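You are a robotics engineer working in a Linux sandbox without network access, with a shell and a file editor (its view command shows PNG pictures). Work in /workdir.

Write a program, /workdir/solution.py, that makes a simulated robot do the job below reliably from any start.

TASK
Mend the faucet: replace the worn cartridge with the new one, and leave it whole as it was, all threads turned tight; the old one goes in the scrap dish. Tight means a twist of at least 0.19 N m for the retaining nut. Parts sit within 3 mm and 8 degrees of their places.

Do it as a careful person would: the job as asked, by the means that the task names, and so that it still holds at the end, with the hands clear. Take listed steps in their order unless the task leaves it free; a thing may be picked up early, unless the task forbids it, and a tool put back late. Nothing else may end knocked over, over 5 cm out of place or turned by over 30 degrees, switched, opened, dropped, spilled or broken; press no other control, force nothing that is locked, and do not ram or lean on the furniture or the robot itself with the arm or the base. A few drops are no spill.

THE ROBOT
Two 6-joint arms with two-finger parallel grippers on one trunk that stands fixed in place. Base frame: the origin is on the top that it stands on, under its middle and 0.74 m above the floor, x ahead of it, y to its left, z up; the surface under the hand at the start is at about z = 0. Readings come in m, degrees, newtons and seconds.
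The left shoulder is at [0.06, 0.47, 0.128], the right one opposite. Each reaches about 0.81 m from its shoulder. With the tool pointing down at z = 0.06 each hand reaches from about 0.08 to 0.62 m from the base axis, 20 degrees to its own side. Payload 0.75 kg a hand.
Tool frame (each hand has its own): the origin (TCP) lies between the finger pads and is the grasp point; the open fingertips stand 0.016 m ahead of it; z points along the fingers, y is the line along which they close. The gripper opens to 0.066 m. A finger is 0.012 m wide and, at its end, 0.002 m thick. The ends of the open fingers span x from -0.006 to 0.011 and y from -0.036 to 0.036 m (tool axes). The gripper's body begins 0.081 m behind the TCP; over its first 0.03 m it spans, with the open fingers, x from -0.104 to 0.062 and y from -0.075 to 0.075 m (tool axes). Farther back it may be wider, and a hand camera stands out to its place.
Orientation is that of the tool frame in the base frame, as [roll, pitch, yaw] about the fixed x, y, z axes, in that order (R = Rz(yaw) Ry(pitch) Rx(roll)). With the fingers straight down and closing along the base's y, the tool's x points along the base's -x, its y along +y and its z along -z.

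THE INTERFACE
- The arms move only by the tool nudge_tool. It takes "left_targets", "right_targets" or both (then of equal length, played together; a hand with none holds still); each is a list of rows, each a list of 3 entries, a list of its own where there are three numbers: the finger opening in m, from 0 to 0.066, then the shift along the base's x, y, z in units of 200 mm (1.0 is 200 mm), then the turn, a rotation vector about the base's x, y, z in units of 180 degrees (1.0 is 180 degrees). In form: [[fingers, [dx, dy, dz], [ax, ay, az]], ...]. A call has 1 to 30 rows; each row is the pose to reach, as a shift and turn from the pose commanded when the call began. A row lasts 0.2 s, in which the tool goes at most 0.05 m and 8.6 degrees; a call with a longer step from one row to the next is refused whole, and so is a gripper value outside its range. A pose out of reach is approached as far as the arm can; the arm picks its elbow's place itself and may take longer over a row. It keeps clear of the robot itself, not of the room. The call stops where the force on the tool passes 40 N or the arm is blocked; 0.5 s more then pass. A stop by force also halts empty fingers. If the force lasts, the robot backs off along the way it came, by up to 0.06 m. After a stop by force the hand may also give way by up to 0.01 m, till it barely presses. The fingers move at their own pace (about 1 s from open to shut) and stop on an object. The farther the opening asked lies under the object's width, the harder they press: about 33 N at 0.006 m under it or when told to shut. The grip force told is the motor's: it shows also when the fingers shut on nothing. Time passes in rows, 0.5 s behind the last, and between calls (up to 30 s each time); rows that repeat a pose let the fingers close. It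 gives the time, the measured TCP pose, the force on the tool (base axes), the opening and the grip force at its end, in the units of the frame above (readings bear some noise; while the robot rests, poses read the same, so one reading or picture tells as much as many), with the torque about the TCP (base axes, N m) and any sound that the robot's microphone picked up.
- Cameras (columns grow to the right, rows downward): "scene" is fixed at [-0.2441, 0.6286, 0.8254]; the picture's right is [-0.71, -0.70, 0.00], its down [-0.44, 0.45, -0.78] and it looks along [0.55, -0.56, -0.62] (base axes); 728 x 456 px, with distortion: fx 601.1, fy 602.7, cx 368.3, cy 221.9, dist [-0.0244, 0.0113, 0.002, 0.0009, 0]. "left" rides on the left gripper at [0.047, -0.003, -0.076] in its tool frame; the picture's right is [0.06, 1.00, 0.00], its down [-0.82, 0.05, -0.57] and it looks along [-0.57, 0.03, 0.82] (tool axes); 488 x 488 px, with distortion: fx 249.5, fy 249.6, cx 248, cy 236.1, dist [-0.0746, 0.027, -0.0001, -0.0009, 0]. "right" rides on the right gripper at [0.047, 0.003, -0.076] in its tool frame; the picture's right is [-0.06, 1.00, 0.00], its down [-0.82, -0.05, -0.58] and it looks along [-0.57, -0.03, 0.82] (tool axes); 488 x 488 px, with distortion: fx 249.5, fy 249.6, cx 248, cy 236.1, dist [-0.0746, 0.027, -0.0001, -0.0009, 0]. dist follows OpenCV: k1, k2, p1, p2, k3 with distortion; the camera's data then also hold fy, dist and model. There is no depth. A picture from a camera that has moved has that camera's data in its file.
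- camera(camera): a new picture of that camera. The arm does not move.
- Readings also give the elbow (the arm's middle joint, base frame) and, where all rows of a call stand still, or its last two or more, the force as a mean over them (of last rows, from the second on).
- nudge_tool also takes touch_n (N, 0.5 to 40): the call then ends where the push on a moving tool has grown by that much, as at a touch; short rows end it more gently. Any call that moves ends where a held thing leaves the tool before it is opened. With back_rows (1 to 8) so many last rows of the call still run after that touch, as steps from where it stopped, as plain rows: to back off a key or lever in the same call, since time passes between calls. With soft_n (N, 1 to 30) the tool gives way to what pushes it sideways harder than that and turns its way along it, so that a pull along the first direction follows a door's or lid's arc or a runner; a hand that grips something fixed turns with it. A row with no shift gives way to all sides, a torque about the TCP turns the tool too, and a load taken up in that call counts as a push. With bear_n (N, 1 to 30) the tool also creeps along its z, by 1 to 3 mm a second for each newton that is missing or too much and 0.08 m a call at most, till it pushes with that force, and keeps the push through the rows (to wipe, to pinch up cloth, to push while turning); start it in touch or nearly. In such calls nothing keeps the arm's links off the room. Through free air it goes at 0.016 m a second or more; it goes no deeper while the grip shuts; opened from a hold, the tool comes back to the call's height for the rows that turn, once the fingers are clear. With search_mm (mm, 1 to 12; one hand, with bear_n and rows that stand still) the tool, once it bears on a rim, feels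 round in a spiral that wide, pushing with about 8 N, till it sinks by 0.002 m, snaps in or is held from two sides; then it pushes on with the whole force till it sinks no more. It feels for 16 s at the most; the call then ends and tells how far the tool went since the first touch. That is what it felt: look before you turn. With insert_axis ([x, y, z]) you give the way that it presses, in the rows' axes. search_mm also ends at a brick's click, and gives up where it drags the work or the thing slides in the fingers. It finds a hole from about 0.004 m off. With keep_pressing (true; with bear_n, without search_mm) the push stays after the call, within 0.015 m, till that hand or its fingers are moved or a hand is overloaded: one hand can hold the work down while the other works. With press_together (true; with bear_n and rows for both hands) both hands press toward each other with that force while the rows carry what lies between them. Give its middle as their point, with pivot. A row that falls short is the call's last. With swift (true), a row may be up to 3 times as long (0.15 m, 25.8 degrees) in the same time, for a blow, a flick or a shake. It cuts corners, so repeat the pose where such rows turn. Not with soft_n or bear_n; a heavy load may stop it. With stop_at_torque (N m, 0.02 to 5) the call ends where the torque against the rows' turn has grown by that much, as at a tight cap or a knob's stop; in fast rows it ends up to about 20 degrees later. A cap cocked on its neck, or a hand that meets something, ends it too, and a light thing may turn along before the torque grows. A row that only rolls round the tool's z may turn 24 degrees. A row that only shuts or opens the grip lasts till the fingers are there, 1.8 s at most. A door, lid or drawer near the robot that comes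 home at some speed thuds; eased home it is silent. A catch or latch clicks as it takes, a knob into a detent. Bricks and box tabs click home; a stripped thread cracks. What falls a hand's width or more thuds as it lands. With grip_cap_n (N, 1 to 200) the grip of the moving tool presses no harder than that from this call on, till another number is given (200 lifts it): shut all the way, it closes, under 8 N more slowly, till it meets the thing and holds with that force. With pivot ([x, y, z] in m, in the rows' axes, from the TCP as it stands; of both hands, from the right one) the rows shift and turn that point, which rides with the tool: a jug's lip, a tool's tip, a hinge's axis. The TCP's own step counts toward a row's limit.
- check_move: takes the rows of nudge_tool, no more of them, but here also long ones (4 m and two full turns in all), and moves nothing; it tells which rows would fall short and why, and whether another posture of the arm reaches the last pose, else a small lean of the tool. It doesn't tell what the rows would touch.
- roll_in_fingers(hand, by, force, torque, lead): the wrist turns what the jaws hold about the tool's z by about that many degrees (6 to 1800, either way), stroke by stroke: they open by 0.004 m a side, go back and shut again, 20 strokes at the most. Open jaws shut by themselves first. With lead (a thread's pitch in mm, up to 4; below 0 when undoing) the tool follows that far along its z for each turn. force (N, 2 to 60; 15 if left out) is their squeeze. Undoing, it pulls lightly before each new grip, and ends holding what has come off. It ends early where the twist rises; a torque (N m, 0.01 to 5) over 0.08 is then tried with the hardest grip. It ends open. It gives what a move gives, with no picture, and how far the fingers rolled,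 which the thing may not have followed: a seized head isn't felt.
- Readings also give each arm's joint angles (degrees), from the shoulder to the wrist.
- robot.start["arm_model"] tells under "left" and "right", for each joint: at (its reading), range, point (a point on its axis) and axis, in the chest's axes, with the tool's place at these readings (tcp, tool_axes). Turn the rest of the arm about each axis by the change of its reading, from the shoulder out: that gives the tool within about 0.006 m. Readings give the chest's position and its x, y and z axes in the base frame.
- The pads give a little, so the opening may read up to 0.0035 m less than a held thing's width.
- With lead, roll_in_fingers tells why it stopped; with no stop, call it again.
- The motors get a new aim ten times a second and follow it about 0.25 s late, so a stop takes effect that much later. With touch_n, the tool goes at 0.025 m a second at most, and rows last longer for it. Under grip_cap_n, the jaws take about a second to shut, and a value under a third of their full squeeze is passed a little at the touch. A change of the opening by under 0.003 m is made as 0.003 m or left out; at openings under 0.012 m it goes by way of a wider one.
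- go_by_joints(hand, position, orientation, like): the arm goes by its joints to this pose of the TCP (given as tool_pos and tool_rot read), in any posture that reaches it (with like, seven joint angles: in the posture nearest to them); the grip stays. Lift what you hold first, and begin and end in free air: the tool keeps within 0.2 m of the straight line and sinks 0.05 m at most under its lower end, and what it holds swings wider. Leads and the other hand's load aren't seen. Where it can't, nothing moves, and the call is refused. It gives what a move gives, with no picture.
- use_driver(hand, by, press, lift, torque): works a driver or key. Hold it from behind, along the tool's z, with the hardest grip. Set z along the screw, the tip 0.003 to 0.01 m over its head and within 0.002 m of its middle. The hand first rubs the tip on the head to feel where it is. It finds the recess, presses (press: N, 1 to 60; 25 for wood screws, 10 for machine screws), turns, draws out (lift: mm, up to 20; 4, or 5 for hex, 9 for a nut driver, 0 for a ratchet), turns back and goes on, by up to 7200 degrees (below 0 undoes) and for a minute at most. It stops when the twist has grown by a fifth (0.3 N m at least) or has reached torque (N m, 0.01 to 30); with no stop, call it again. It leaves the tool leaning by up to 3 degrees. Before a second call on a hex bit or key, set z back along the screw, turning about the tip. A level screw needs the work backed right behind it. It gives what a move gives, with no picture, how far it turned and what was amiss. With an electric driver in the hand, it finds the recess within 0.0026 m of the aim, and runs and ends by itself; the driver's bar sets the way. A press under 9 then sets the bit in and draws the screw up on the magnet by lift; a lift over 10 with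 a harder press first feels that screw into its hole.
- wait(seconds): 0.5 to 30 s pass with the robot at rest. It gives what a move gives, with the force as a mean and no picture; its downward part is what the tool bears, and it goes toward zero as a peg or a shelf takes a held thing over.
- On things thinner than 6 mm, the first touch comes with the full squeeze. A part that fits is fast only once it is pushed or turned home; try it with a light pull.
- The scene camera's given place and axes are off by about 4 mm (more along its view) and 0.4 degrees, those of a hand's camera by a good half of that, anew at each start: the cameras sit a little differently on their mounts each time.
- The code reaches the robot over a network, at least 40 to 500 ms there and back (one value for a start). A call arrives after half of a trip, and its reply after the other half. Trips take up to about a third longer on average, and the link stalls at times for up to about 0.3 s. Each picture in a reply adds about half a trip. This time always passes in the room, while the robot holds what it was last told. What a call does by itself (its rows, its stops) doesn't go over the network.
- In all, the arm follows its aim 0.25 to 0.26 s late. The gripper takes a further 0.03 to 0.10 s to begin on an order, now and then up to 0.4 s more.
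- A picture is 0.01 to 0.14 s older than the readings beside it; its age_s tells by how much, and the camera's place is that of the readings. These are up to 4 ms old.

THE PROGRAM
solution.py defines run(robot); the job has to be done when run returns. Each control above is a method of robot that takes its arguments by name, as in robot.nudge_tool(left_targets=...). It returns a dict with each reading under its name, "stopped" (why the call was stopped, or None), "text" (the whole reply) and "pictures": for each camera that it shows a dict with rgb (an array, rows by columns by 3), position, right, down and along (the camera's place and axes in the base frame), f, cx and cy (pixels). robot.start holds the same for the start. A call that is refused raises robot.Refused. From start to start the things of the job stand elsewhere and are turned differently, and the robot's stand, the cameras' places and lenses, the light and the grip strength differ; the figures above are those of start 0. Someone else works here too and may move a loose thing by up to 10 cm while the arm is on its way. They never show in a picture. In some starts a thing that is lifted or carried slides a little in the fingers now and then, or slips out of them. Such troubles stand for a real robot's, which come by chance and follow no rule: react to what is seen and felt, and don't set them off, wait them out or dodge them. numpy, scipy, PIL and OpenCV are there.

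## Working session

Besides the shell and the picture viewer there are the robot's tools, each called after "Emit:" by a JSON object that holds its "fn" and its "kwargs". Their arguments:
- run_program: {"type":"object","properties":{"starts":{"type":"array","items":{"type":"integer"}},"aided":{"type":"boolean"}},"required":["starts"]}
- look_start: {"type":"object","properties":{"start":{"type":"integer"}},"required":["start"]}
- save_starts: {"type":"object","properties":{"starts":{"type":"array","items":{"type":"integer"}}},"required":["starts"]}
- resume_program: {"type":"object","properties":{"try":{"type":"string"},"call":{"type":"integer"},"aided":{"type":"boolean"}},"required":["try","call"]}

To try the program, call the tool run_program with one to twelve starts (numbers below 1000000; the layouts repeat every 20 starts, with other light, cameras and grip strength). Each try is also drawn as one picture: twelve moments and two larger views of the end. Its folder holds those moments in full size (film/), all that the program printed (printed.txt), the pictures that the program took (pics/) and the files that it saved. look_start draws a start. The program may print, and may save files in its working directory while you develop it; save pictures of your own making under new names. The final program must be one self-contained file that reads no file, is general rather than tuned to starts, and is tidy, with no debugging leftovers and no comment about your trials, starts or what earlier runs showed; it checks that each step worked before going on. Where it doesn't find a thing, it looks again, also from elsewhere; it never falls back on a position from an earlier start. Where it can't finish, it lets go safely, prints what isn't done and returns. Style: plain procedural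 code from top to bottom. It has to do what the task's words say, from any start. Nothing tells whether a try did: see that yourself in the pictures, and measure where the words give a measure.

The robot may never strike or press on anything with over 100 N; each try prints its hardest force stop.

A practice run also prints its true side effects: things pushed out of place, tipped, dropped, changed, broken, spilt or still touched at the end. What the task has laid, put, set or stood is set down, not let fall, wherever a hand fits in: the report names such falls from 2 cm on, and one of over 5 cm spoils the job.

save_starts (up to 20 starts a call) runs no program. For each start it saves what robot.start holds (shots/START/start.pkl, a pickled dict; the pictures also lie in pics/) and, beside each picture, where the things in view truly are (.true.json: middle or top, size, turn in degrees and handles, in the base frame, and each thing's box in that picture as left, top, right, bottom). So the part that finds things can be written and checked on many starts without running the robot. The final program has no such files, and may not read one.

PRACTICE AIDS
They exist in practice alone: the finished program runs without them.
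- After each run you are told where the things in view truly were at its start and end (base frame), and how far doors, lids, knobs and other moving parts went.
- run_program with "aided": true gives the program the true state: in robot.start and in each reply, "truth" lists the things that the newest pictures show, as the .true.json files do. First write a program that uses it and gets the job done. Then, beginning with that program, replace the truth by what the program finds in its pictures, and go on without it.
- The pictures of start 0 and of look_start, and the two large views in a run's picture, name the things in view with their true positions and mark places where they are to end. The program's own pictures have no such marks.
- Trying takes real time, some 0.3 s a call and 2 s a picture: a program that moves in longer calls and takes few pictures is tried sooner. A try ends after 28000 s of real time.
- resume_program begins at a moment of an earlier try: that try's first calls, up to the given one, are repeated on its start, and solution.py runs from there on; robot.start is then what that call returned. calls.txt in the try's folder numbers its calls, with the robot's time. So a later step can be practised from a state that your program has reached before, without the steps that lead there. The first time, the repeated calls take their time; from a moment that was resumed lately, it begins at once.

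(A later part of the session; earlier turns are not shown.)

```bash
cd /workdir; ls; ls dev dev/src; wc -l dev/src/*.py; cat solution.py; cat dev/src/10_base.py dev/src/20_vision.py
```

```text
dev
pics
runs
shots
solution.py
start0
v
dev:
__pycache__
core.py
crop.py
exp.py
fitarm.py
geo.py
hand.pkl
harness.py
hist.py
l0.pkl
lab.py
lay.py
load.py
mont.py
ortho.py
s0.pkl
s1.pkl
sfm.py
show.py
spy.py
src
t1.py
t2.py
tcal.py
tmp.pkl
track.py
track2.py
track3.py
track4.py
vis.py

dev/src:
10_base.py
20_vision.py
25_things.py
30_travel.py
35_seeing.py
40_handling.py
45_nut.py
50_job.py
  326 dev/src/10_base.py
   74 dev/src/20_vision.py
   76 dev/src/25_things.py
   85 dev/src/30_travel.py
   79 dev/src/35_seeing.py
  177 dev/src/40_handling.py
   83 dev/src/45_nut.py
   66 dev/src/50_job.py
  966 total
import sys; sys.path.insert(0,'/workdir/dev')
from harness import run
"""Replaces the faucet's worn cartridge with the new one.

Each hand first calibrates its arm from its own pictures. The right hand takes the faucet apart
and puts it together again; the left one brings the new cartridge into the right one's reach.
Things are found by matching their edges in the hand cameras' pictures. Lengths are in metres.
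"""
import cv2
import numpy as np
from scipy.optimize import least_squares
from scipy.spatial.transform import Rotation

UP = np.array([0.0, 0.0, 1.0])
JOINTS = [0, 1, 3, 4, 5, 6]                              # the readings that belong to real joints
BAND = np.radians([0.30, 0.48, 0.45, 0.09, 0.12, 0.28])  # how far friction lets each joint trail
GIVE = np.radians([0.30, 0.24, 0.24, 0.0, 0.0, 0.0])     # how far each joint yields to one N m
WRIST = 0.2                                              # from the TCP back to the wrist
REACH = 0.59                                             # from the shoulder to the wrist, at most
OPEN = 0.066


# ---------------------------------------------------------------- poses: (rotation matrix, place)

def turn(vector):
    return cv2.Rodrigues(np.asarray(vector, float))[0]


def turn_between(new, old):
    return Rotation.from_matrix(new @ old.T).as_rotvec()


def yawed(yaw):
    return turn(UP * np.radians(yaw))


def yaw_of(rot):
    return np.degrees(np.arctan2(rot[1, 0], rot[0, 0]))


def down(yaw, lean=0.0):
    """Fingers down, the camera looking toward yaw; lean swings the fingers that way."""
    return yawed(yaw) @ turn([0, -np.radians(lean), 0]) @ np.diag([-1.0, 1.0, -1.0])


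def chain(outer, inner):
    return outer[0] @ inner[0], outer[1] + outer[0] @ inner[1]


def undo(pose):
    return pose[0].T, -pose[0].T @ pose[1]


def raised(pose, height):
    return pose[0], pose[1] + UP * height


def square_up(matrix):
    u, _, v = np.linalg.svd(matrix)
    return u @ v


# ---------------------------------------------------------------- the arm's geometry

def read_pose(reply, hand):
    rot = Rotation.from_euler("xyz", reply[hand + "_tool_rot"], degrees=True).as_matrix()
    return rot, np.array(reply[hand + "_tool_pos"], float)


def camera_pose(picture):
    axes = np.array([picture["right"], picture["down"], picture["along"]]).T
    return square_up(axes), np.array(picture["position"], float)


def make_arm(robot, hand):
    """All that is known of one arm and of what it has seen, in its own calibrated frame."""
    start = robot.start
    model, chest = start["arm_model"][hand], np.array(start["chest position"])
    axes = np.array(model["axis"])[JOINTS]
    arm = dict(robot=robot, hand=hand, axes=axes / np.linalg.norm(axes, axis=1, keepdims=True),
               points=np.array(model["point"])[JOINTS] + chest, at=np.radians(model["at"])[JOINTS],
               limits=np.radians(model["range"])[JOINTS], tcp=np.array(model["tcp"]) + chest,
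               tool=square_up(np.array(model["tool_axes"]).T),
               camera=chain(undo(read_pose(start, hand)), camera_pose(start["pictures"][hand])),
               offset=np.zeros(6), mount=np.zeros(6), sag=np.zeros(6), table=0.0,
               opening=OPEN, push=0.0, held=None, stack=[], things={})
    note(arm, start)
    arm["aim"] = arm["q"] + sag(arm, arm["q"])
    return arm


def forward(arm, q):
    """The tool's pose at these joint angles, and the Jacobian."""
    rot, pos, axes, points = np.eye(3), np.zeros(3), [], []
    for axis, point, angle in zip(arm["axes"], arm["points"], q - arm["at"]):
        axes.append(rot @ axis)
        points.append(rot @ point + pos)
        rot = rot @ turn(axis * angle)
        pos = points[-1] - rot @ point
    tcp = rot @ arm["tcp"] + pos
    return rot @ arm["tool"], tcp, np.vstack([np.cross(axes, tcp - np.array(points)).T, np.array(axes).T])


def inverse(arm, pose, q):
    """Joint angles near q that give the pose, or None."""
    for _ in range(60):
        rot, pos, jacobian = forward(arm, q)
        miss = np.r_[pose[1] - pos, turn_between(pose[0], rot)]
        if np.abs(miss).max() < 1e-6:
            return q
        step = np.linalg.solve(jacobian.T @ jacobian + 1e-6 * np.eye(6), jacobian.T @ miss)
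        q = q + step / max(1.0, np.abs(step).max() / 0.4)
    return None


def stretch(arm, rot, pos):
    """The wrist's distance from the shoulder."""
    return np.linalg.norm(pos - WRIST * rot[..., 2] - arm["points"][1], axis=-1)


def within_reach(arm, pose):
    """The pose, with the fingers leaning outward as far as it takes to reach it."""
    rot, pos = pose
    side = np.cross(pos - arm["points"][0], UP)
    for _ in range(60):
        if stretch(arm, rot, pos) <= REACH + 0.005:
            break
        rot = turn(side / np.linalg.norm(side) * 0.015) @ rot
    return rot, pos


def solve(arm, pose):
    """The true joint angles for a pose, with the elbow up, or None."""
    way = pose[1] - WRIST * pose[0][:, 2] - arm["points"][0]
    q = np.array([np.arctan2(way[1], way[0]), 0.2, 1.4, 0.0, 1.5, 0.0])
    rot = forward(arm, q)[0]
    q[5] = np.radians(yaw_of(rot.T @ pose[0])) * np.sign(arm["axes"][5] @ arm["tool"][:, 2])
    q = inverse(arm, pose, q)
    if q is None:
        return None
    q[5] = (q[5] + np.pi) % (2 * np.pi) - np.pi
    return q if (abs(q - arm["limits"].mean(1)) < np.ptp(arm["limits"], axis=1) / 2 - 0.1).all() else None


def note(arm, reply):
    """Keeps a reply; the pose in it is read more finely than the joints."""
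    q = np.radians(reply[arm["hand"] + "_joint angles"])[JOINTS]
    exact = inverse(arm, read_pose(reply, arm["hand"]), q)
    arm["reply"], arm["q"] = reply, q if exact is None else exact
    return reply


def reading(arm, name):
    return arm["reply"][arm["hand"] + "_" + name]


def joints(arm):
    return arm["q"] + arm["offset"]


def tool(arm):
    return forward(arm, joints(arm))[:2]


# ---------------------------------------------------------------- moving

def sag(arm, q):
    """How far the command has to lead the joints to bear the arm's weight."""
    reach = np.hypot(*(forward(arm, q)[1] - arm["points"][0])[:2])
    return arm["sag"] + np.radians([0, -0.65 - 3.5 * (reach - 0.33), -0.45, 0, 0, 0])


def play(arm, path, free=True, push=0.0, hold=0, **options):
    """Runs through true joint angles, each led by its friction, pushing down with push newtons.

    In free air, what the joints still miss corrects the sag. Tells whether the path was run whole.
    """
    for first in range(0, len(path), 26):
        part = [q - arm["offset"] for q in path[first:first + 26]]
        start, (rot0, pos0, jacobian), rows = arm["q"], forward(arm, arm["aim"]), []
        leads = BAND * np.clip(np.gradient([start] + part, axis=0)[1:] * len(part) / np.radians(0.1), -1, 1)
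        for q, lead, force in zip(part, leads, np.linspace(arm["push"], push, len(part) + 1)[1:]):
            aim = q + sag(arm, q) + lead - GIVE * jacobian[2] * force
            rot, pos, _ = forward(arm, aim)
            rows.append(np.r_[(pos - pos0) / 0.2, turn_between(rot, rot0) / np.pi])
        lead_in = int(max(np.linalg.norm(rows[0][:3]) / 0.23, np.linalg.norm(rows[0][3:]) / 0.045))
        rows = [rows[0] * (i + 1) / (lead_in + 1) for i in range(lead_in)] + rows + rows[-1:] * hold
        targets = [[arm["opening"], row[:3].tolist(), row[3:].tolist()] for row in rows]
        if note(arm, arm["robot"].nudge_tool(**{arm["hand"] + "_targets": targets}, **options))["stopped"]:
            arm["aim"], arm["push"] = arm["q"], 0.0
            return False
        arm["aim"], arm["push"] = aim, push
        if free:
            went, slack = arm["q"] - start, aim - arm["q"] - sag(arm, arm["q"])
            slid = (went * lead > 0) & (abs(went) > np.radians(0.15))
            arm["sag"] = arm["sag"] + np.where(slid, 0.4 * (slack - lead), 0.7 * (slack - np.clip(slack, -BAND, BAND)))
    return True


def move(arm, pose, step=0.02, **options):
    """Moves the tool along a straight line, step metres a row."""
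    rot0, pos0 = tool(arm)
    spin = turn_between(pose[0], rot0)
    count = int(max(np.linalg.norm(pose[1] - pos0) / step, np.linalg.norm(spin) / np.radians(6))) + 1
    path = [joints(arm)]
    for part in np.arange(1, count + 1) / count:
        path.append(inverse(arm, within_reach(arm, (turn(spin * part) @ rot0, pos0 + (pose[1] - pos0) * part)), path[-1]))
        if path[-1] is None:
            raise RuntimeError("a place is out of the %s arm's reach" % arm["hand"])
    return play(arm, path[1:], **options)


def sweep(arm, start, end):
    """Evenly spaced joint angles from start to end, near enough to each other for rows."""
    poses = [forward(arm, q) for q in np.linspace(start, end, 9)]
    pace = max(max(np.linalg.norm(b[1] - a[1]) / 0.03, np.linalg.norm(turn_between(b[0], a[0])) / np.radians(7))
               for a, b in zip(poses, poses[1:]))
    return list(np.linspace(start, end, int(8 * pace) + 2)[1:])


def settle(arm, pose, within=0.0008):
    """Works the tool onto a nearby pose; joints that would only stick are left alone."""
    weight = np.array([1, 1, 0.5, 0.05, 0.05, 0.05])
    for _ in range(5):
        q = joints(arm)
        rot, pos, jacobian = forward(arm, q)
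        miss = np.r_[pose[1] - pos, turn_between(pose[0], rot)]
        if np.linalg.norm(miss[:2]) < within and abs(miss[2]) < 2 * within and np.linalg.norm(miss[3:]) < 20 * within:
            return
        if np.linalg.norm(miss[:3]) > 0.008 or np.linalg.norm(miss[3:]) > 0.05:
            return
        loose = abs(np.linalg.solve(jacobian, miss)) > np.radians([0.2, 0.3, 0.35, 0, 0, 0.4])
        q[loose] += np.linalg.lstsq(jacobian[:, loose] * weight[:, None], miss * weight, rcond=None)[0]
        play(arm, [q], hold=1)


def fingers(arm, opening):
    """Opens or shuts the fingers and tells their width."""
    arm["opening"] = opening
    note(arm, arm["robot"].nudge_tool(**{arm["hand"] + "_targets": [[opening, [0, 0, 0], [0, 0, 0]]] * 3}))
    return reading(arm, "width")


# ---------------------------------------------------------------- pictures and calibration

def look(arm):
    picture = arm["robot"].camera(camera=arm["hand"])["pictures"][arm["hand"]]
    exact = inverse(arm, chain(camera_pose(picture), undo(arm["camera"])), arm["q"])
    view = dict(rgb=picture["rgb"], q=arm["q"] if exact is None else exact,
                dist=np.array(picture.get("dist", np.zeros(5)), float),
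                lens=np.array([[picture["f"], 0, picture["cx"]], [0, picture.get("fy", picture["f"]), picture["cy"]], [0, 0, 1]]))
    view["rot"], view["pos"] = true_camera(arm, view["q"])
    return view


def true_camera(arm, q):
    rot, pos = arm["camera"]
    return chain(forward(arm, q + arm["offset"]), (rot @ turn(arm["mount"][:3]), pos + arm["mount"][3:]))


def project(view, points):
    local = (points - view["pos"]) @ view["rot"]
    k1, k2, p1, p2, k3 = view["dist"]
    depth = np.maximum(local[..., 2], 1e-3)
    x, y = local[..., 0] / depth, local[..., 1] / depth
    r = np.minimum(x * x + y * y, 3.0)
    gain = 1 + r * (k1 + r * (k2 + r * k3))
    flat = np.stack([x * gain + 2 * p1 * x * y + p2 * (r + 2 * x * x), y * gain + 2 * p2 * x * y + p1 * (r + 2 * y * y)], -1)
    return flat * view["lens"].diagonal()[:2] + view["lens"][:2, 2]


def camera_rays(view, pixels):
    pixels = np.asarray(pixels, float).reshape(-1, 1, 2)
    flat = cv2.undistortPointsIter(pixels, view["lens"], view["dist"], None, None, (3, 20, 1e-8)).reshape(-1, 2)
    rays = np.c_[flat, np.ones(len(flat))]
    return rays / np.linalg.norm(rays, axis=1, keepdims=True)


def match_views(views):
    """Pairs of rays that show the same spot: first view, second view, first ray, second ray."""
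    bright = np.median([view["rgb"].max(2) for view in views], 0)
    no_fingers = cv2.erode((bright > 0.45 * np.percentile(bright, 75)).astype(np.uint8), np.ones((9, 9)))
    sift = cv2.SIFT_create(2000, contrastThreshold=0.01, enable_precise_upscale=True)
    found, pairs = [], []
    for view in views:
        spots, codes = sift.detectAndCompute(cv2.cvtColor(view["rgb"], cv2.COLOR_RGB2GRAY), no_fingers)
        found.append((camera_rays(view, [spot.pt for spot in spots]), np.sqrt(codes / codes.sum(1, keepdims=True))))
    for i, (rays_a, codes_a) in enumerate(found):
        for j, (rays_b, codes_b) in enumerate(found[:i]):
            gap = np.sqrt(np.maximum(2 - 2 * codes_a @ codes_b.T, 0))
            best, two = gap.argmin(1), np.partition(gap, 1, axis=1)
            a = np.flatnonzero((two[:, 0] < 0.75 * two[:, 1]) & (gap.argmin(0)[best] == np.arange(len(best))))
            pairs.append(np.c_[np.full(len(a), i), np.full(len(a), j), rays_a[a], rays_b[best[a]]])
    pairs = np.vstack(pairs)
    return pairs[:, 0].astype(int), pairs[:, 1].astype(int), pairs[:, 2:5], pairs[:, 5:]


def calibrate(arm, views):
    """Fits the joints' offsets, the camera's mount and the table's height to overlapping views."""
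    first, second, rays_a, rays_b = match_views(views)

    def misses(x):
        arm["offset"], arm["mount"], arm["table"] = np.r_[0, x[:5]], x[5:11], x[11]
        rot, pos = map(np.array, zip(*[true_camera(arm, view["q"]) for view in views]))
        a, b = np.einsum("nij,nj->ni", rot[first], rays_a), np.einsum("nij,nj->ni", rot[second], rays_b)
        base = pos[second] - pos[first]
        plane_a, plane_b = np.cross(base, a), np.cross(base, b)
        across = (plane_a * b).sum(1) / np.sqrt((plane_a ** 2).sum(1) + (plane_b ** 2).sum(1))
        spot = pos[first] + a * (x[11] - pos[first, 2:]) / np.minimum(a[:, 2:], -0.05) - pos[second]
        along = (np.cross(b, spot) * plane_b).sum(1) / np.linalg.norm(spot, axis=1) / np.linalg.norm(plane_b, axis=1)
        return 250 * across, 180 * along, np.maximum(a[:, 2], b[:, 2]) < -0.5

    spread = np.r_[np.radians([0.7, 0.7, 4, 0.7, 4, 0.25, 0.25, 0.25]), 0.002, 0.002, 0.002, 0.01]
    x = np.zeros(12)
    for scale, flat in [(4, 0), (2, 0), (1, 0), (0.5, 0), (0.4, 4), (0.4, 2), (0.4, 1), (0.3, 0.6), (0.3, 0.4), (0.3, 0.4)]:
        across, along, steep = misses(x)
        weight = 1 / (1 + (across / scale) ** 2 / 4)
        on_table = steep * weight / (1 + (along / flat) ** 2 / 4) / flat if flat else 0 * weight

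        def cost(y):
            across, along, _ = misses(y * spread)
            return np.r_[across * weight / scale / 2, along * on_table / 2, y]

        x = least_squares(cost, x / spread, max_nfev=4).x * spread
    across, along, steep = misses(x)
    for view in views:
        view["rot"], view["pos"] = true_camera(arm, view["q"])
    return int((abs(across) < 0.7).sum()), int((steep & (abs(across) < 0.7) & (abs(along) < 0.8)).sum())


# ---------------------------------------------------------------- finding things by their edges

def circle(radius, z, count=48):
    """Samples of an edge: a point and the edge's direction in each row."""
    a = np.arange(count) * 2 * np.pi / count
    return np.c_[radius * np.cos(a), radius * np.sin(a), np.full(count, z), -np.sin(a), np.cos(a), 0 * a]


def stroke(start, end, count=6):
    way = np.subtract(end, start)
    return np.c_[start + np.outer((np.arange(count) + 0.5) / count, way), np.tile(way / np.linalg.norm(way), (count, 1))]


def rectangle(x, y, z, count=6):
    corners = np.array([[x, y, z], [-x, y, z], [-x, -y, z], [x, -y, z]])
    return np.vstack([stroke(corners[i - 1], corners[i], count) for i in range(4)])


def shifted(model, x, y, z):
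    return model + [x, y, z, 0, 0, 0]


def edges(view, blur):
    """Edge strength against its surroundings, as a vector of twice the edge's angle."""
    if blur not in view:
        image = cv2.GaussianBlur(np.sqrt(view["rgb"].astype(np.float32) + 6), (0, 0), blur)
        gx, gy = cv2.Sobel(image, -1, 1, 0), cv2.Sobel(image, -1, 0, 1)
        twice = np.dstack([(gy * gy - gx * gx).sum(2), -2 * (gx * gy).sum(2)])
        strength = np.sqrt(np.linalg.norm(twice, axis=2)) + 1e-6
        view[blur] = twice / (strength * (cv2.GaussianBlur(strength, (0, 0), 2 * blur + 1) + 1.0 / blur))[..., None]
    return view[blur]


def agreement(views, model, rots, places, blur):
    """How well the model's edges lie on the pictures' edges, for many poses at once."""
    points = model[:, :3] @ np.swapaxes(rots, -1, -2) + places[:, None]
    ahead = points + 0.0005 * model[:, 3:] @ np.swapaxes(rots, -1, -2)
    total = 0
    for view in views:
        pixels = project(view, points)
        dx, dy = np.moveaxis(project(view, ahead) - pixels, -1, 0)
        seen = cv2.remap(edges(view, blur), pixels.astype(np.float32), None, cv2.INTER_LINEAR)
        total = total + ((seen[..., 0] * (dx * dx - dy * dy) + seen[..., 1] * 2 * dx * dy) / (dx * dx + dy * dy + 1e-9)).mean(1)
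    return total / len(views)


def fit(views, model, pose, spread, axes=np.eye(3)):
    """The best pose near the given one, and its score. spread: the likely shift along and turn about the axes."""
    rng = np.random.default_rng(0)
    mean, shape = np.zeros(6), np.eye(6)
    for blur in (2.0, 2.0, 1.2, 1.2, 0.7, 0.7, 0.7, 0.7):
        draws = mean + rng.normal(size=(300, 6)) @ shape
        steps = draws * spread
        rots = Rotation.from_rotvec(steps[:, 3:] @ axes.T).as_matrix() @ pose[0]
        places = pose[1] + steps[:, :3] @ axes.T
        scores = agreement(views, model, rots, places, blur)
        best = np.argsort(0.004 * (draws ** 2 * (np.array(spread) > 0)).sum(1) - scores)[:20]
        mean, shape = draws[best].mean(0), 1.2 * np.linalg.cholesky(np.cov(draws[best].T) + 1e-4 * np.eye(6)).T
    return (rots[best[0]], places[best[0]]), scores[best[0]]


def scan(views, model, middle, half, step, yaws, blur):
    """The best upright pose within half of middle, and its score."""
    across = np.arange(-half, half + step / 2, step)
    places = np.array([[x, y, 0] for x in across for y in across]) + middle
    scores = np.array([agreement(views, model, yawed(yaw), places, blur) for yaw in yaws])
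    spread, found = [step / 2, step / 2, 0, 0, 0, np.radians(np.ptp(yaws[:2])) / 2], []
    for _ in range(4):
        i, j = np.unravel_index(scores.argmax(), scores.shape)
        found.append(fit(views, model, (yawed(yaws[i]), places[j]), spread))
        scores[max(i - 1, 0):i + 2, np.linalg.norm(places - places[j], axis=1) < 2.5 * step] = -1
    return max(found, key=lambda pair: pair[1])
```

```bash
cd /workdir; cat dev/src/25_things.py dev/src/30_travel.py dev/src/35_seeing.py
```

```text
# ---------------------------------------------------------------- the things, each from the middle of its foot

# The faucet's parts from the bottom up, and the height at which each one sits.
SEATS = {"cartridge": 0.105, "ring": 0.145, "nut": 0.123, "shroud": 0.126, "handle": 0.169}
SOCKET = np.vstack([circle(0.0215, 0.128), circle(0.018, 0.128)])
NECK = np.vstack([circle(0.012, 0.0585, 32), rectangle(0.006, 0.004, 0.084)])
EDGES = {
    "faucet": shifted(rectangle(0.1193, 0.0644, 0.0305, 12), -0.05, 0, 0),
    "dish": rectangle(0.0637, 0.0535, 0.027, 10),
    "card": np.vstack([stroke([-0.2115, y, z], [0.2115, y, z], 14) for y, z in [(-0.097, 0), (0.047, 0.265)]]
                      + [stroke([x, -0.097, 0], [x, 0.047, 0.265], 10) for x in (-0.2115, 0.2115)]),
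    "cartridge": np.vstack([circle(0.0175, 0.040), NECK]),
    "ring": np.vstack([circle(0.0194, 0.008), circle(0.0125, 0.0075, 32)]),
    "nut": np.vstack([circle(0.0255, 0.0325), circle(0.0127, 0.032, 32)]),
    "shroud": np.vstack([circle(0.0295, 0.033), circle(0.0135, 0.032, 32)]),
    "handle": np.vstack([circle(0.013, 0.028), circle(0.0158, 0.0245, 16),
                         stroke([-0.0725, 0.008, 0.0358], [-0.0725, -0.008, 0.0358])]
                        + [stroke([-0.02, y, 0.0268], [-0.0725, y, 0.0358], 14) for y in (0.008, -0.008)]
                        + [shifted(circle(0.002, 0.0282, 8), 0, y, 0) for y in (0.00295, -0.00295)])}

# The room that things take, as upright rounded boxes: x, y, half length, half width, rounding, top.
BOXES = {
    "table": [[0, 0, 1, 1, 0, 0]],
    "robot": [[0, 0, 0, 0, 0.04, 1], [0, 0, 0, 0, 0.06, 0.1], [0.06, 0.47, 0, 0, 0.1, 0.15], [0.06, -0.47, 0, 0, 0.1, 0.15]],
    "walls": [[0.7, 0, 0.08, 1, 0, 1], [0, -0.7, 1, 0.09, 0, 1], [0, 0.7, 1, 0.09, 0, 1]],
    "faucet": [[-0.05, 0, 0.12, 0.065, 0, 0.031], [0, 0, 0, 0, 0.027, 0.129], [-0.08, 0, 0.06, 0, 0.012, 0.125]],
    "dish": [[0, 0, 0.065, 0.055, 0, 0.028]],
    "card": [[0, 0.012 * i, 0.212, 0.097 - 0.012 * i, 0, 0.0442 * (i + 1)] for i in range(6)],
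    "scrap": [[0, 0, 0, 0, 0.03, 0.09]],
    "cartridge": [[0, 0, 0, 0, 0.021, 0.04], [0, 0, 0, 0, 0.012, 0.084]],
    "ring": [[0, 0, 0, 0, 0.02, 0.008]],
    "nut": [[0, 0, 0, 0, 0.026, 0.033]],
    "shroud": [[0, 0, 0, 0, 0.03, 0.034]],
    "handle": [[0, 0, 0, 0, 0.016, 0.028], [-0.035, 0, 0, 0, 0.016, 0.034], [-0.062, 0, 0, 0, 0.016, 0.039]]}

# The room that half a hand takes, as balls in the tool frame: x, y, z, radius, share of the opening in y.
BALLS = np.array([[0.002, 0.003, 0.008, 0.009, 0.5], [0, 0.008, -0.015, 0.018, 0.5], [0, 0.012, -0.045, 0.028, 0.5],
                  [0, 0.055, -0.083, 0.025, 0], [0, 0, -0.085, 0.03, 0], [0.047, 0, -0.08, 0.016, 0],
                  [-0.06, 0, -0.12, 0.03, 0], [-0.098, 0, -0.11, 0.03, 0], [0, 0, -0.13, 0.045, 0], [0, 0, -0.19, 0.045, 0]])

# How each hand takes a part: the TCP's place behind its axis and over its foot, the fingers' lean, their
# opening before and their width after shutting, and the tool's yaws against the part's, the handiest first.
ANY_WAY = [180, 150, 210, 120, 240, 90, 270, 60, 300, 30, 330, 0]
GRIPS = {
    ("right", "handle"): dict(back=0, height=0.020, lean=0, opening=0.055, width=0.0278, yaws=[180, 0]),
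    ("right", "shroud"): dict(back=0, height=0.023, lean=0, opening=OPEN, width=0.0572, yaws=ANY_WAY),
    ("right", "nut"): dict(back=0, height=0.023, lean=0, opening=OPEN, width=0.0496, yaws=ANY_WAY),
    ("right", "ring"): dict(back=0, height=0.0178, lean=0, opening=0.06, width=0.038, yaws=ANY_WAY),
    ("right", "cartridge"): dict(back=0, height=0.080, lean=0, opening=0.04, width=0.007, yaws=[180, 0]),
    ("left", "cartridge"): dict(back=0.004, height=0.064, lean=35, opening=0.055, width=0.0226,
                                yaws=[(yaw + 210) % 360 for yaw in ANY_WAY])}


def stance(grip, yaw):
    """The tool's pose in the frame of the part that it grips."""
    return down(yaw, grip["lean"]), yawed(yaw) @ [-grip["back"], 0, grip["height"]]


def seat(arm, name):
    return raised(arm["things"]["faucet"], SEATS[name])


def faucet_top(arm):
    """The edges that show on top of the faucet as it now stands."""
    if not arm["stack"]:
        return SOCKET
    top = arm["stack"][-1]
    model = shifted(EDGES[top], 0, 0, SEATS[top])
    return model if top in ("cartridge", "handle") else np.vstack([model, shifted(NECK, 0, 0, SEATS["cartridge"])])


def top_height(arm, name):
    """How high a thing reaches; for the faucet, with the parts that are on it."""
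    return max([box[5] for box in BOXES[name]] + [SEATS[part] + top_height(arm, part) for part in arm["stack"] if name == "faucet"])


# ---------------------------------------------------------------- keeping clear

MARGIN = 0.02


def clearance(arm, poses, skip=(), opening=None):
    """For each tool pose, the least gap from the hand and what it holds to all things but those in skip."""
    half = BALLS[:, :3] + np.outer(BALLS[:, 4], [0, max(arm["opening"] if opening is None else opening, reading(arm, "width")), 0])
    points, balls, discs = np.vstack([half, half * [1, -1, 1]]), np.tile(BALLS[:, 3], 2), np.zeros(2 * len(half))
    if arm["held"]:
        boxes, (rot, pos) = np.array(BOXES[arm["held"]]), arm["in hand"]
        points = np.vstack([points, boxes[:, :3] @ rot.T + pos])
        balls, discs = np.r_[balls, 0 * boxes[:, 4]], np.r_[discs, boxes[:, 4]]
    rots, places = map(np.array, zip(*poses))
    points = points @ np.swapaxes(rots, 1, 2) + places[:, None]
    least = np.ones(len(poses))
    for name, (rot, pos) in list(arm["things"].items()) + [(name, seat(arm, name)) for name in arm["stack"]]:
        if name not in skip:
            local = (points - pos) @ rot
            for x, y, length, width, rounding, top in BOXES[name]:
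                aside = np.linalg.norm(np.maximum(abs(local[..., :2] - [x, y]) - [length, width], 0), axis=2) - rounding - discs
                gap = np.hypot(np.maximum(aside, 0), np.maximum(local[..., 2] - top, 0)) - balls
                least = np.minimum(least, gap.min(1))
    return least


def elbow_room(arm, q):
    """A gap that closes as the elbow swings out beside the shoulder, where a wall may be."""
    return 2 * (0.09 - np.sign(arm["points"][0][1]) * 0.306 * np.sin(q[0]) * np.sin(q[1]))


def room(arm, pose, skip=(), opening=None):
    """The least gap at a tool pose; far below zero where the arm can't take it or can't rise from it."""
    above = solve(arm, within_reach(arm, raised(pose, max(0.24 - pose[1][2], 0))))
    if above is None or stretch(arm, *pose) > REACH or solve(arm, pose) is None:
        return -1.0
    return min(clearance(arm, [pose], skip, opening)[0], elbow_room(arm, above))


def travel(arm, pose):
    """Takes the tool to a pose: straight up, across as low as is safe, and straight down."""
    here, plans = tool(arm), []
    for height in max(here[1][2], pose[1][2]) + np.arange(0, 0.3, 0.015):
        over_here, over_there = [within_reach(arm, (rot, np.r_[pos[:2], height])) for rot, pos in (here, pose)]
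        start, end = inverse(arm, over_here, joints(arm)), solve(arm, over_there)
        if height > 0.36 or start is None or end is None:
            break
        for corner in ((start + end) / 2, np.r_[start[:5], end[5]], np.r_[end[:5], start[5]]):
            path = sweep(arm, start, corner) + sweep(arm, corner, end)
            gap = min(clearance(arm, [forward(arm, q)[:2] for q in [start] + path]).min(), *[elbow_room(arm, q) for q in path])
            plans.append((min(gap, MARGIN), -len(plans), over_here, path))
        if max(plans)[0] == MARGIN:
            break
    if not plans or max(plans)[0] <= 0.003:
        raise RuntimeError("the %s hand finds no free way" % arm["hand"])
    over_here, path = max(plans)[2:]
    return ((over_here[1][2] < here[1][2] + 0.004 or move(arm, over_here)) and play(arm, path)
            and (over_here[1][2] < pose[1][2] + 0.004 or move(arm, pose)))


def roomiest(options, gap, enough, what):
    """The first option whose gap is enough, or else the one with the widest gap."""
    best, widest = None, 0.003
    for option in options:
        width = gap(option)
        if width > widest:
            best, widest = option, width
        if width >= enough:
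            break
    if best is None:
        raise RuntimeError("there is no room " + what)
    return best


def bearing(arm, pos):
    """The direction from the shoulder to a place."""
    return np.degrees(np.arctan2(*(pos - arm["points"][0])[1::-1]))


def own_side(arm, x, y, z, yaw, lean):
    """A pose given for the right hand, mirrored if it is the left one's."""
    side = -np.sign(arm["points"][0][1])
    return down(side * yaw, lean), np.array([x, side * y, z])


# ---------------------------------------------------------------- keeping track of the things

HOME = (0.30, -0.42, 0.28, 0, 0)
SURVEY = [(0.28, -0.38, 0.27, -30, -10), (0.26, -0.27, 0.27, 20, 0), (0.30, -0.18, 0.27, 0, 0),
          (0.27, -0.06, 0.26, 10, 10), (0.18, -0.06, 0.26, 60, -10), (0.19, -0.14, 0.26, 90, 10),
          (0.30, -0.10, 0.26, 140, -10), (0.34, -0.27, 0.25, 100, -15), (0.30, -0.31, 0.16, 50, 0),
          (0.26, -0.33, 0.15, -10, -5)]

# How each thing is searched for: the grid's step, the yaws, and the score that counts as seen.
SEARCH = {"faucet": (0.008, np.arange(-180, 180, 6), 0.3), "dish": (0.008, np.arange(-180, 0, 10), 0.4),
          "card": (0.01, np.arange(-120, -59, 3), 0.25), "cartridge": (0.003, np.arange(-165, 0, 30), 0.45),
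          "ring": (0.003, [0], 0.5), "nut": (0.003, [0], 0.5), "shroud": (0.003, [0], 0.5),
          "handle": (0.004, np.arange(0, 360, 8), 0.45)}


def swing(arm, pose):
    """Goes by the joints to a pose, high over everything."""
    if not play(arm, sweep(arm, joints(arm), solve(arm, pose))):
        raise RuntimeError("the %s arm is blocked" % arm["hand"])


def survey(arm):
    """Looks over the arm's half of the table and calibrates the arm on what it sees."""
    views = []
    for place in SURVEY:
        swing(arm, own_side(arm, *place))
        views.append(look(arm))
    if calibrate(arm, views)[0] < 100:
        raise RuntimeError("the %s camera sees too little to calibrate its arm" % arm["hand"])
    for name in ("table", "robot", "walls"):
        arm["things"][name] = np.eye(3), UP * arm["table"]
    return views


def spot(arm, views, name, near, half):
    """Searches the views for a thing around a place and notes where it most likely is."""
    step, yaws, _ = SEARCH[name]
    model = EDGES[name][::2]
    if name == "faucet":
        model = np.vstack([model, faucet_top(arm)[::6]])
    pose, _ = scan(views, model, [near[0], near[1], arm["table"]], half, step, yaws, 400 * step)
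    arm["things"][name] = pose


def sight(arm, name, views, spread):
    """Corrects a thing's pose from close views, its height too if there are several; tells whether it is there."""
    pose, model, twist = arm["things"][name], EDGES[name], np.radians(np.ptp(SEARCH[name][1][:2])) / 2
    if name == "faucet":
        pose = fit(views, model, pose, [spread, spread, 0, 0, 0, 5 * spread])[0][0], pose[1]
        model, twist = faucet_top(arm), 0
    pose, score = fit(views, model, pose, [spread, spread, 0.001 * (len(views) > 1), 0, 0, twist * spread / 0.004])
    if score >= SEARCH[name][2]:
        arm["things"][name] = pose
    return score >= SEARCH[name][2]


def search(arm, name):
    """Looks from several sides for a thing that isn't at its place."""
    place, views = arm["things"][name][1], []
    for yaw in bearing(arm, place) + np.array([40, -30, -100]):
        over = [within_reach(arm, (down(yaw), np.r_[place[:2] + share * (np.array([0.3, arm["points"][0][1] / 2]) - place[:2]), 0.26]))
                for share in np.arange(0, 1.1, 0.2)]
        travel(arm, roomiest(over, lambda pose: room(arm, raised(pose, -0.01)), MARGIN, "to look for the " + name))
        views.append(look(arm))
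    spot(arm, views, name, place, 0.15)


def visit(arm, name, viewpoint):
    """Goes to the pose that viewpoint() gives and finds the thing from there, searching where it has moved."""
    for _ in range(4):
        if not travel(arm, viewpoint()):
            return []
        views = [look(arm)]
        if sight(arm, name, views, 0.004):
            return views
        search(arm, name)
    raise RuntimeError("the %s isn't found" % name)
```

```bash
cd /workdir; cat dev/src/40_handling.py dev/src/45_nut.py dev/src/50_job.py
```

```text
# ---------------------------------------------------------------- taking and putting

def part_pose(arm, name):
    return seat(arm, name) if name in arm["stack"] else arm["things"][name]


def grip_pose(arm, name):
    """The handiest tool pose for taking a part that has room both here and on the faucet."""
    grip, skip = GRIPS[arm["hand"], name], ["table", name]
    on_faucet = ["faucet"] + arm["stack"]

    def gap(grasp):
        here = room(arm, chain(part_pose(arm, name), grasp), skip + on_faucet * (name in arm["stack"]), grip["opening"])
        there = room(arm, chain(seat(arm, name), grasp), skip + on_faucet) if arm["hand"] == "right" else here
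        return min(here, there)

    return chain(part_pose(arm, name), roomiest([stance(grip, yaw) for yaw in grip["yaws"]], gap, MARGIN, "to take the " + name))


def over(arm, name, pose):
    """The pose, raised till the fingers and what they hold are well above a thing."""
    hangs = np.linalg.norm(arm["in hand"][1]) if arm["held"] else 0.016
    height = arm["table"] + top_height(arm, name) + hangs + MARGIN + 0.002
    return within_reach(arm, raised(pose, max(height - pose[1][2], 0.03)))


def straddle(arm, name):
    """Brings the open fingers down around a part; tells whether it is between them."""
    thing = "faucet" if name in arm["stack"] else name
    arm["opening"] = GRIPS[arm["hand"], name]["opening"]
    views = visit(arm, thing, lambda: over(arm, thing, grip_pose(arm, name)))
    if not views:
        return False
    goal = grip_pose(arm, name)
    grasp = chain(undo(part_pose(arm, name)), goal)
    if not (move(arm, over(arm, thing, goal)) and move(arm, goal, step=0.008) and sight(arm, thing, views + [look(arm)], 0.001)):
        return False
    settle(arm, chain(part_pose(arm, name), grasp))
    return True


def has_width(arm, name):
    return abs(reading(arm, "width") - GRIPS[arm["hand"], name]["width"]) < 0.003


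def note_grip(arm, name, pose):
    """Notes how a part that still stands at about this pose sits in the shut fingers."""
    rot, pos = tool(arm)
    if name == "cartridge" and arm["hand"] == "right":
        pose = yawed((yaw_of(rot) - yaw_of(pose[0]) + 90) % 180 - 90) @ pose[0], pose[1]
    seen, score = fit([look(arm)], EDGES[name], pose, [0.001, 0.001, 0.001 * (name == "nut"), 0, 0, 0.03 * (name == "handle")])
    arm["held"], arm["in hand"] = name, chain(undo((rot, pos)), seen if score > 0.3 else pose)
    if name in arm["stack"]:
        arm["stack"].pop()
    else:
        del arm["things"][name]


def check_grip(arm, view):
    """Measures anew how the held part sits in the fingers, in which it may have slid."""
    hand, name = tool(arm), arm["held"]
    pose, score = fit([view], EDGES[name], chain(hand, arm["in hand"]), [0.002, 0.001, 0.004, 0, 0, 0.02 * (name == "handle")], hand[0])
    if score > 0.3:
        arm["in hand"] = chain(undo(hand), pose)


def let_go(arm, opening):
    play(arm, [joints(arm)], free=False)
    fingers(arm, opening)
    arm["held"] = None


def lift_clear(arm, name):
    """Rises slowly and straight till the hand and its load are above a thing."""
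    return move(arm, over(arm, name, tool(arm)), step=0.006)


def pick(arm, name):
    """Takes a part from the table or the faucet and lifts it."""
    for _ in range(4):
        thing = "faucet" if name in arm["stack"] else name
        if straddle(arm, name):
            if name == "nut" and thing == "faucet":
                unscrew(arm)
            fingers(arm, 0)
            if has_width(arm, name):
                note_grip(arm, name, raised(part_pose(arm, name), THREAD * (name == "nut" and thing == "faucet")))
                lift_clear(arm, thing if thing == "faucet" else "table")
                if has_width(arm, name):
                    return
                raise RuntimeError("the %s slipped out" % name)
            fingers(arm, OPEN)
        lift_clear(arm, thing)
    raise RuntimeError("the %s can't be taken" % name)


def lower(arm, pose, press):
    """Lowers the held part toward a pose till the arm trails by press; tells how far above the pose that is."""
    goal = chain(pose, undo(arm["in hand"]))
    height = tool(arm)[1][2] - goal[1][2]
    for aim in np.linspace(height, -press - 0.001, int(height / 0.008) + 3)[1:]:
        whole = move(arm, raised(goal, aim), step=0.003, free=False)
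        height = tool(arm)[1][2] - goal[1][2]
        if not whole or height - aim > press:
            break
    return height


def set_down(arm, pose, on="table"):
    """Stands the held part at a pose and withdraws the hand."""
    name, goal = arm["held"], chain(pose, undo(arm["in hand"]))
    if not (travel(arm, over(arm, on, goal)) and move(arm, raised(goal, 0.008), step=0.008) and has_width(arm, name)):
        raise RuntimeError("the %s slipped out" % name)
    lower(arm, pose, 0.003)
    arm["things"][name] = pose[0], np.r_[chain(tool(arm), arm["in hand"])[1][:2], pose[1][2]]
    let_go(arm, GRIPS[arm["hand"], name]["opening"])
    lift_clear(arm, name)


def stands(arm, places, turns):
    """Poses for the held part at these places, with the tool turned by so much from the arm's direction."""
    against = yaw_of(arm["in hand"][0].T) - 180
    return [(yawed(bearing(arm, place) + by - against), place) for place in places for by in turns]


def table_places(arm, near):
    """Places all over the table, the nearest first."""
    places = np.array([[x, y, arm["table"]] for x in np.arange(0.1, 0.53, 0.02) for y in np.arange(-0.5, 0.5, 0.02)])
    return places[np.argsort(np.linalg.norm(places[:, :2] - near[:2], axis=1))]


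def standing_room(arm, pose):
    return room(arm, chain(pose, undo(arm["in hand"])), ["table"], OPEN)


def park(arm):
    """Stands the held part on a free place of the table, on the arm's own side."""
    side = np.sign(arm["points"][0][1])
    places = [place for place in table_places(arm, tool(arm)[1]) if side * place[1] > 0.15]
    set_down(arm, roomiest(stands(arm, places, (0, 60, -60)), lambda pose: standing_room(arm, pose), 0.04, "for the " + arm["held"]))


def peek(arm):
    """A pose from which the camera sees the faucet's top past the held part."""
    rot, pos = chain(seat(arm, arm["held"]), undo(arm["in hand"]))
    return over(arm, "faucet", (rot, pos - 0.04 * rot[:, 0]))


def mount(arm):
    """Lowers the held part onto its seat on the faucet and keeps hold of it."""
    name = arm["held"]
    for _ in range(5):
        views = visit(arm, "faucet", lambda: peek(arm))
        if not (views and has_width(arm, name)):
            raise RuntimeError("the %s slipped out" % name)
        check_grip(arm, views[0])
        pose = raised(seat(arm, name), THREAD * (name == "nut"))
        goal = chain(pose, undo(arm["in hand"]))
        move(arm, over(arm, "faucet", goal))
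        move(arm, raised(goal, ENTRY[name]), step=0.006)
        settle(arm, raised(goal, ENTRY[name]), 0.0005)
        if lower(arm, pose, 0.005) < 0.003:
            return
        lift_clear(arm, "faucet")
    raise RuntimeError("the %s doesn't go onto its seat" % name)


def leave_mounted(arm):
    """Lets go of the part on the faucet and checks that it shows there."""
    name = arm["held"]
    let_go(arm, GRIPS["right", name]["opening"])
    arm["stack"].append(name)
    lift_clear(arm, "faucet")
    if not sight(arm, "faucet", [look(arm)], 0.003):
        raise RuntimeError("the %s doesn't show on the faucet" % name)


# ---------------------------------------------------------------- the nut and the handle

PITCH = 0.0015
THREAD = 0.0046                    # how much higher the nut sits on the start of its thread
STROKE = np.radians([-25, 155])    # the wrist's roll at the ends of a stroke; growing, it tightens
ENTRY = {"cartridge": 0.028, "ring": 0.024, "nut": 0.03, "shroud": 0.035, "handle": 0.025}


def roll(arm, angle, **options):
    """Rolls the wrist alone to an angle."""
    start = joints(arm)
    count = int(abs(angle - start[5]) / np.radians(7.2)) + 1
    return play(arm, np.linspace(start, np.r_[start[:5], angle], count + 1)[1:], free=False, **options)


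def stroke_nut(arm, angle, **options):
    """Turns the gripped nut; the circle that the TCP runs shows where the nut's axis truly is."""
    (rot0, pos0), faucet = tool(arm), arm["things"]["faucet"]
    whole = roll(arm, angle, **options)
    rot1, pos1 = tool(arm)
    if abs(yaw_of(rot1 @ rot0.T)) > 120:
        off = np.linalg.solve((rot0 - rot1)[:2, :2], (pos1 - pos0)[:2])
        arm["things"]["faucet"] = faucet[0], np.r_[pos1[:2] + rot1[:2, :2] @ off, faucet[1][2]]
    return whole


def regrip_nut(arm, angle, rise):
    """Rolls the open fingers to an angle and shuts them on the nut, which sits rise over its seat."""
    play(arm, [joints(arm)], free=False)
    fingers(arm, OPEN)
    roll(arm, angle)
    settle(arm, (down(yaw_of(tool(arm)[0]) + 180), seat(arm, "nut")[1] + UP * (rise + GRIPS["right", "nut"]["height"])))
    fingers(arm, 0)
    if not has_width(arm, "nut"):
        raise RuntimeError("the fingers don't shut on the nut")


def unscrew(arm):
    """Turns the nut back, stroke by stroke, till it is off its thread and follows a light pull."""
    for count in range(1, 12):
        regrip_nut(arm, STROKE[1], min(THREAD, (count - 1) * PITCH / 2))
        stroke_nut(arm, STROKE[0])
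        if count * PITCH / 2 > THREAD:
            start = tool(arm)
            move(arm, raised(start, 0.011), step=0.003, free=False)
            rise = tool(arm)[1][2] - start[1][2]
            move(arm, start, step=0.003, free=False)
            if rise > 0.005:
                return
    raise RuntimeError("the nut doesn't come off")


def tighten(arm):
    """Screws the held nut down from the start of its thread till the twist is well over the one asked for."""
    stroke_nut(arm, STROKE[0], push=5)
    idle = []
    for count in range(1, 12):
        whole = stroke_nut(arm, STROKE[1], push=5, stop_at_torque=0.2)
        twist = reading(arm, "moment")[2]
        if idle and (not whole or twist > np.median(idle) + 0.1):
            for _ in range(8):
                if twist > np.median(idle) + 0.4 or joints(arm)[5] > STROKE[1] + 0.2:
                    break
                roll(arm, joints(arm)[5] + np.radians(4), push=5, hold=1)
                twist = reading(arm, "moment")[2]
            if twist > np.median(idle) + 0.3:
                return
        else:
            idle.append(twist)
        regrip_nut(arm, STROKE[0], max(0, THREAD - count * PITCH / 2))
    raise RuntimeError("the nut doesn't get tight")


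def snap_on(arm):
    """Pushes the held handle down, harder and harder, till it is heard to snap onto the stem."""
    q = joints(arm)
    for force in range(10, 27, 4):
        play(arm, [q] * 3, free=False, push=force, hold=2)
        if "snap" in str(arm["reply"].get("heard")):
            return
    raise RuntimeError("the handle doesn't snap on")


# ---------------------------------------------------------------- the job

def scrap(arm):
    """Stands the held cartridge in the dish."""
    def stand():
        place = arm["things"]["dish"][1] + UP * 0.004
        return roomiest(stands(arm, [place], (0, 45, -45, 90, -90)),
                        lambda pose: room(arm, chain(pose, undo(arm["in hand"])), ["table", "dish"]), MARGIN, "over the dish")

    if not visit(arm, "dish", lambda: raised(chain(stand(), undo(arm["in hand"])), 0.12)):
        raise RuntimeError("the worn cartridge slipped out")
    set_down(arm, stand(), "dish")
    arm["things"]["scrap"] = arm["things"].pop("cartridge")


def fetch(left, right):
    """The left hand stands the new cartridge where the right one can take it."""
    views = survey(left)
    faucet = right["things"]["faucet"]
    left["things"]["faucet"], _ = scan(views, EDGES["faucet"], np.r_[faucet[1][:2], left["table"]], 0.048, 0.008,
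                                       yaw_of(faucet[0]) + np.arange(-6, 7, 3), 3.0)
    to_left = chain(left["things"]["faucet"], undo(faucet))
    for name, pose in right["things"].items():
        left["things"].setdefault(name, chain(to_left, pose))
    spot(left, views, "cartridge", (0.28, 0.25), 0.18)
    pick(left, "cartridge")
    grip = GRIPS["right", "cartridge"]

    def gap(pose):
        for_right = [chain(undo(to_left), chain(pose, stance(grip, yaw))) for yaw in grip["yaws"][:1]]
        if stretch(right, *for_right[0]) > REACH - 0.02:
            return -1.0
        return min(standing_room(left, pose), max(room(right, tool_pose, ["table"], grip["opening"]) for tool_pose in for_right))

    places = table_places(left, tool(left)[1])
    set_down(left, roomiest(stands(left, places, (0, 25, -25)), gap, 0.03, "to hand the cartridge over"))
    right["things"]["cartridge"] = chain(undo(to_left), left["things"]["cartridge"])
    travel(left, own_side(left, *HOME))


def run(robot):
    right, left = make_arm(robot, "right"), make_arm(robot, "left")
    swing(left, own_side(left, *HOME))
    right["stack"] = list(SEATS)
    views = survey(right)
    spot(right, views, "faucet", (0.22, -0.07), 0.16)
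    spot(right, views, "dish", (0.3, -0.33), 0.16)
    spot(right, views, "card", (0.52, -0.03), 0.16)
    for name in ("handle", "shroud", "nut", "ring"):
        pick(right, name)
        park(right)
    pick(right, "cartridge")
    scrap(right)
    travel(right, own_side(right, *HOME))
    fetch(left, right)
    for name in SEATS:
        pick(right, name)
        mount(right)
        if name == "nut":
            tighten(right)
        if name == "handle":
            snap_on(right)
        leave_mounted(right)
    travel(right, own_side(right, *HOME))
```

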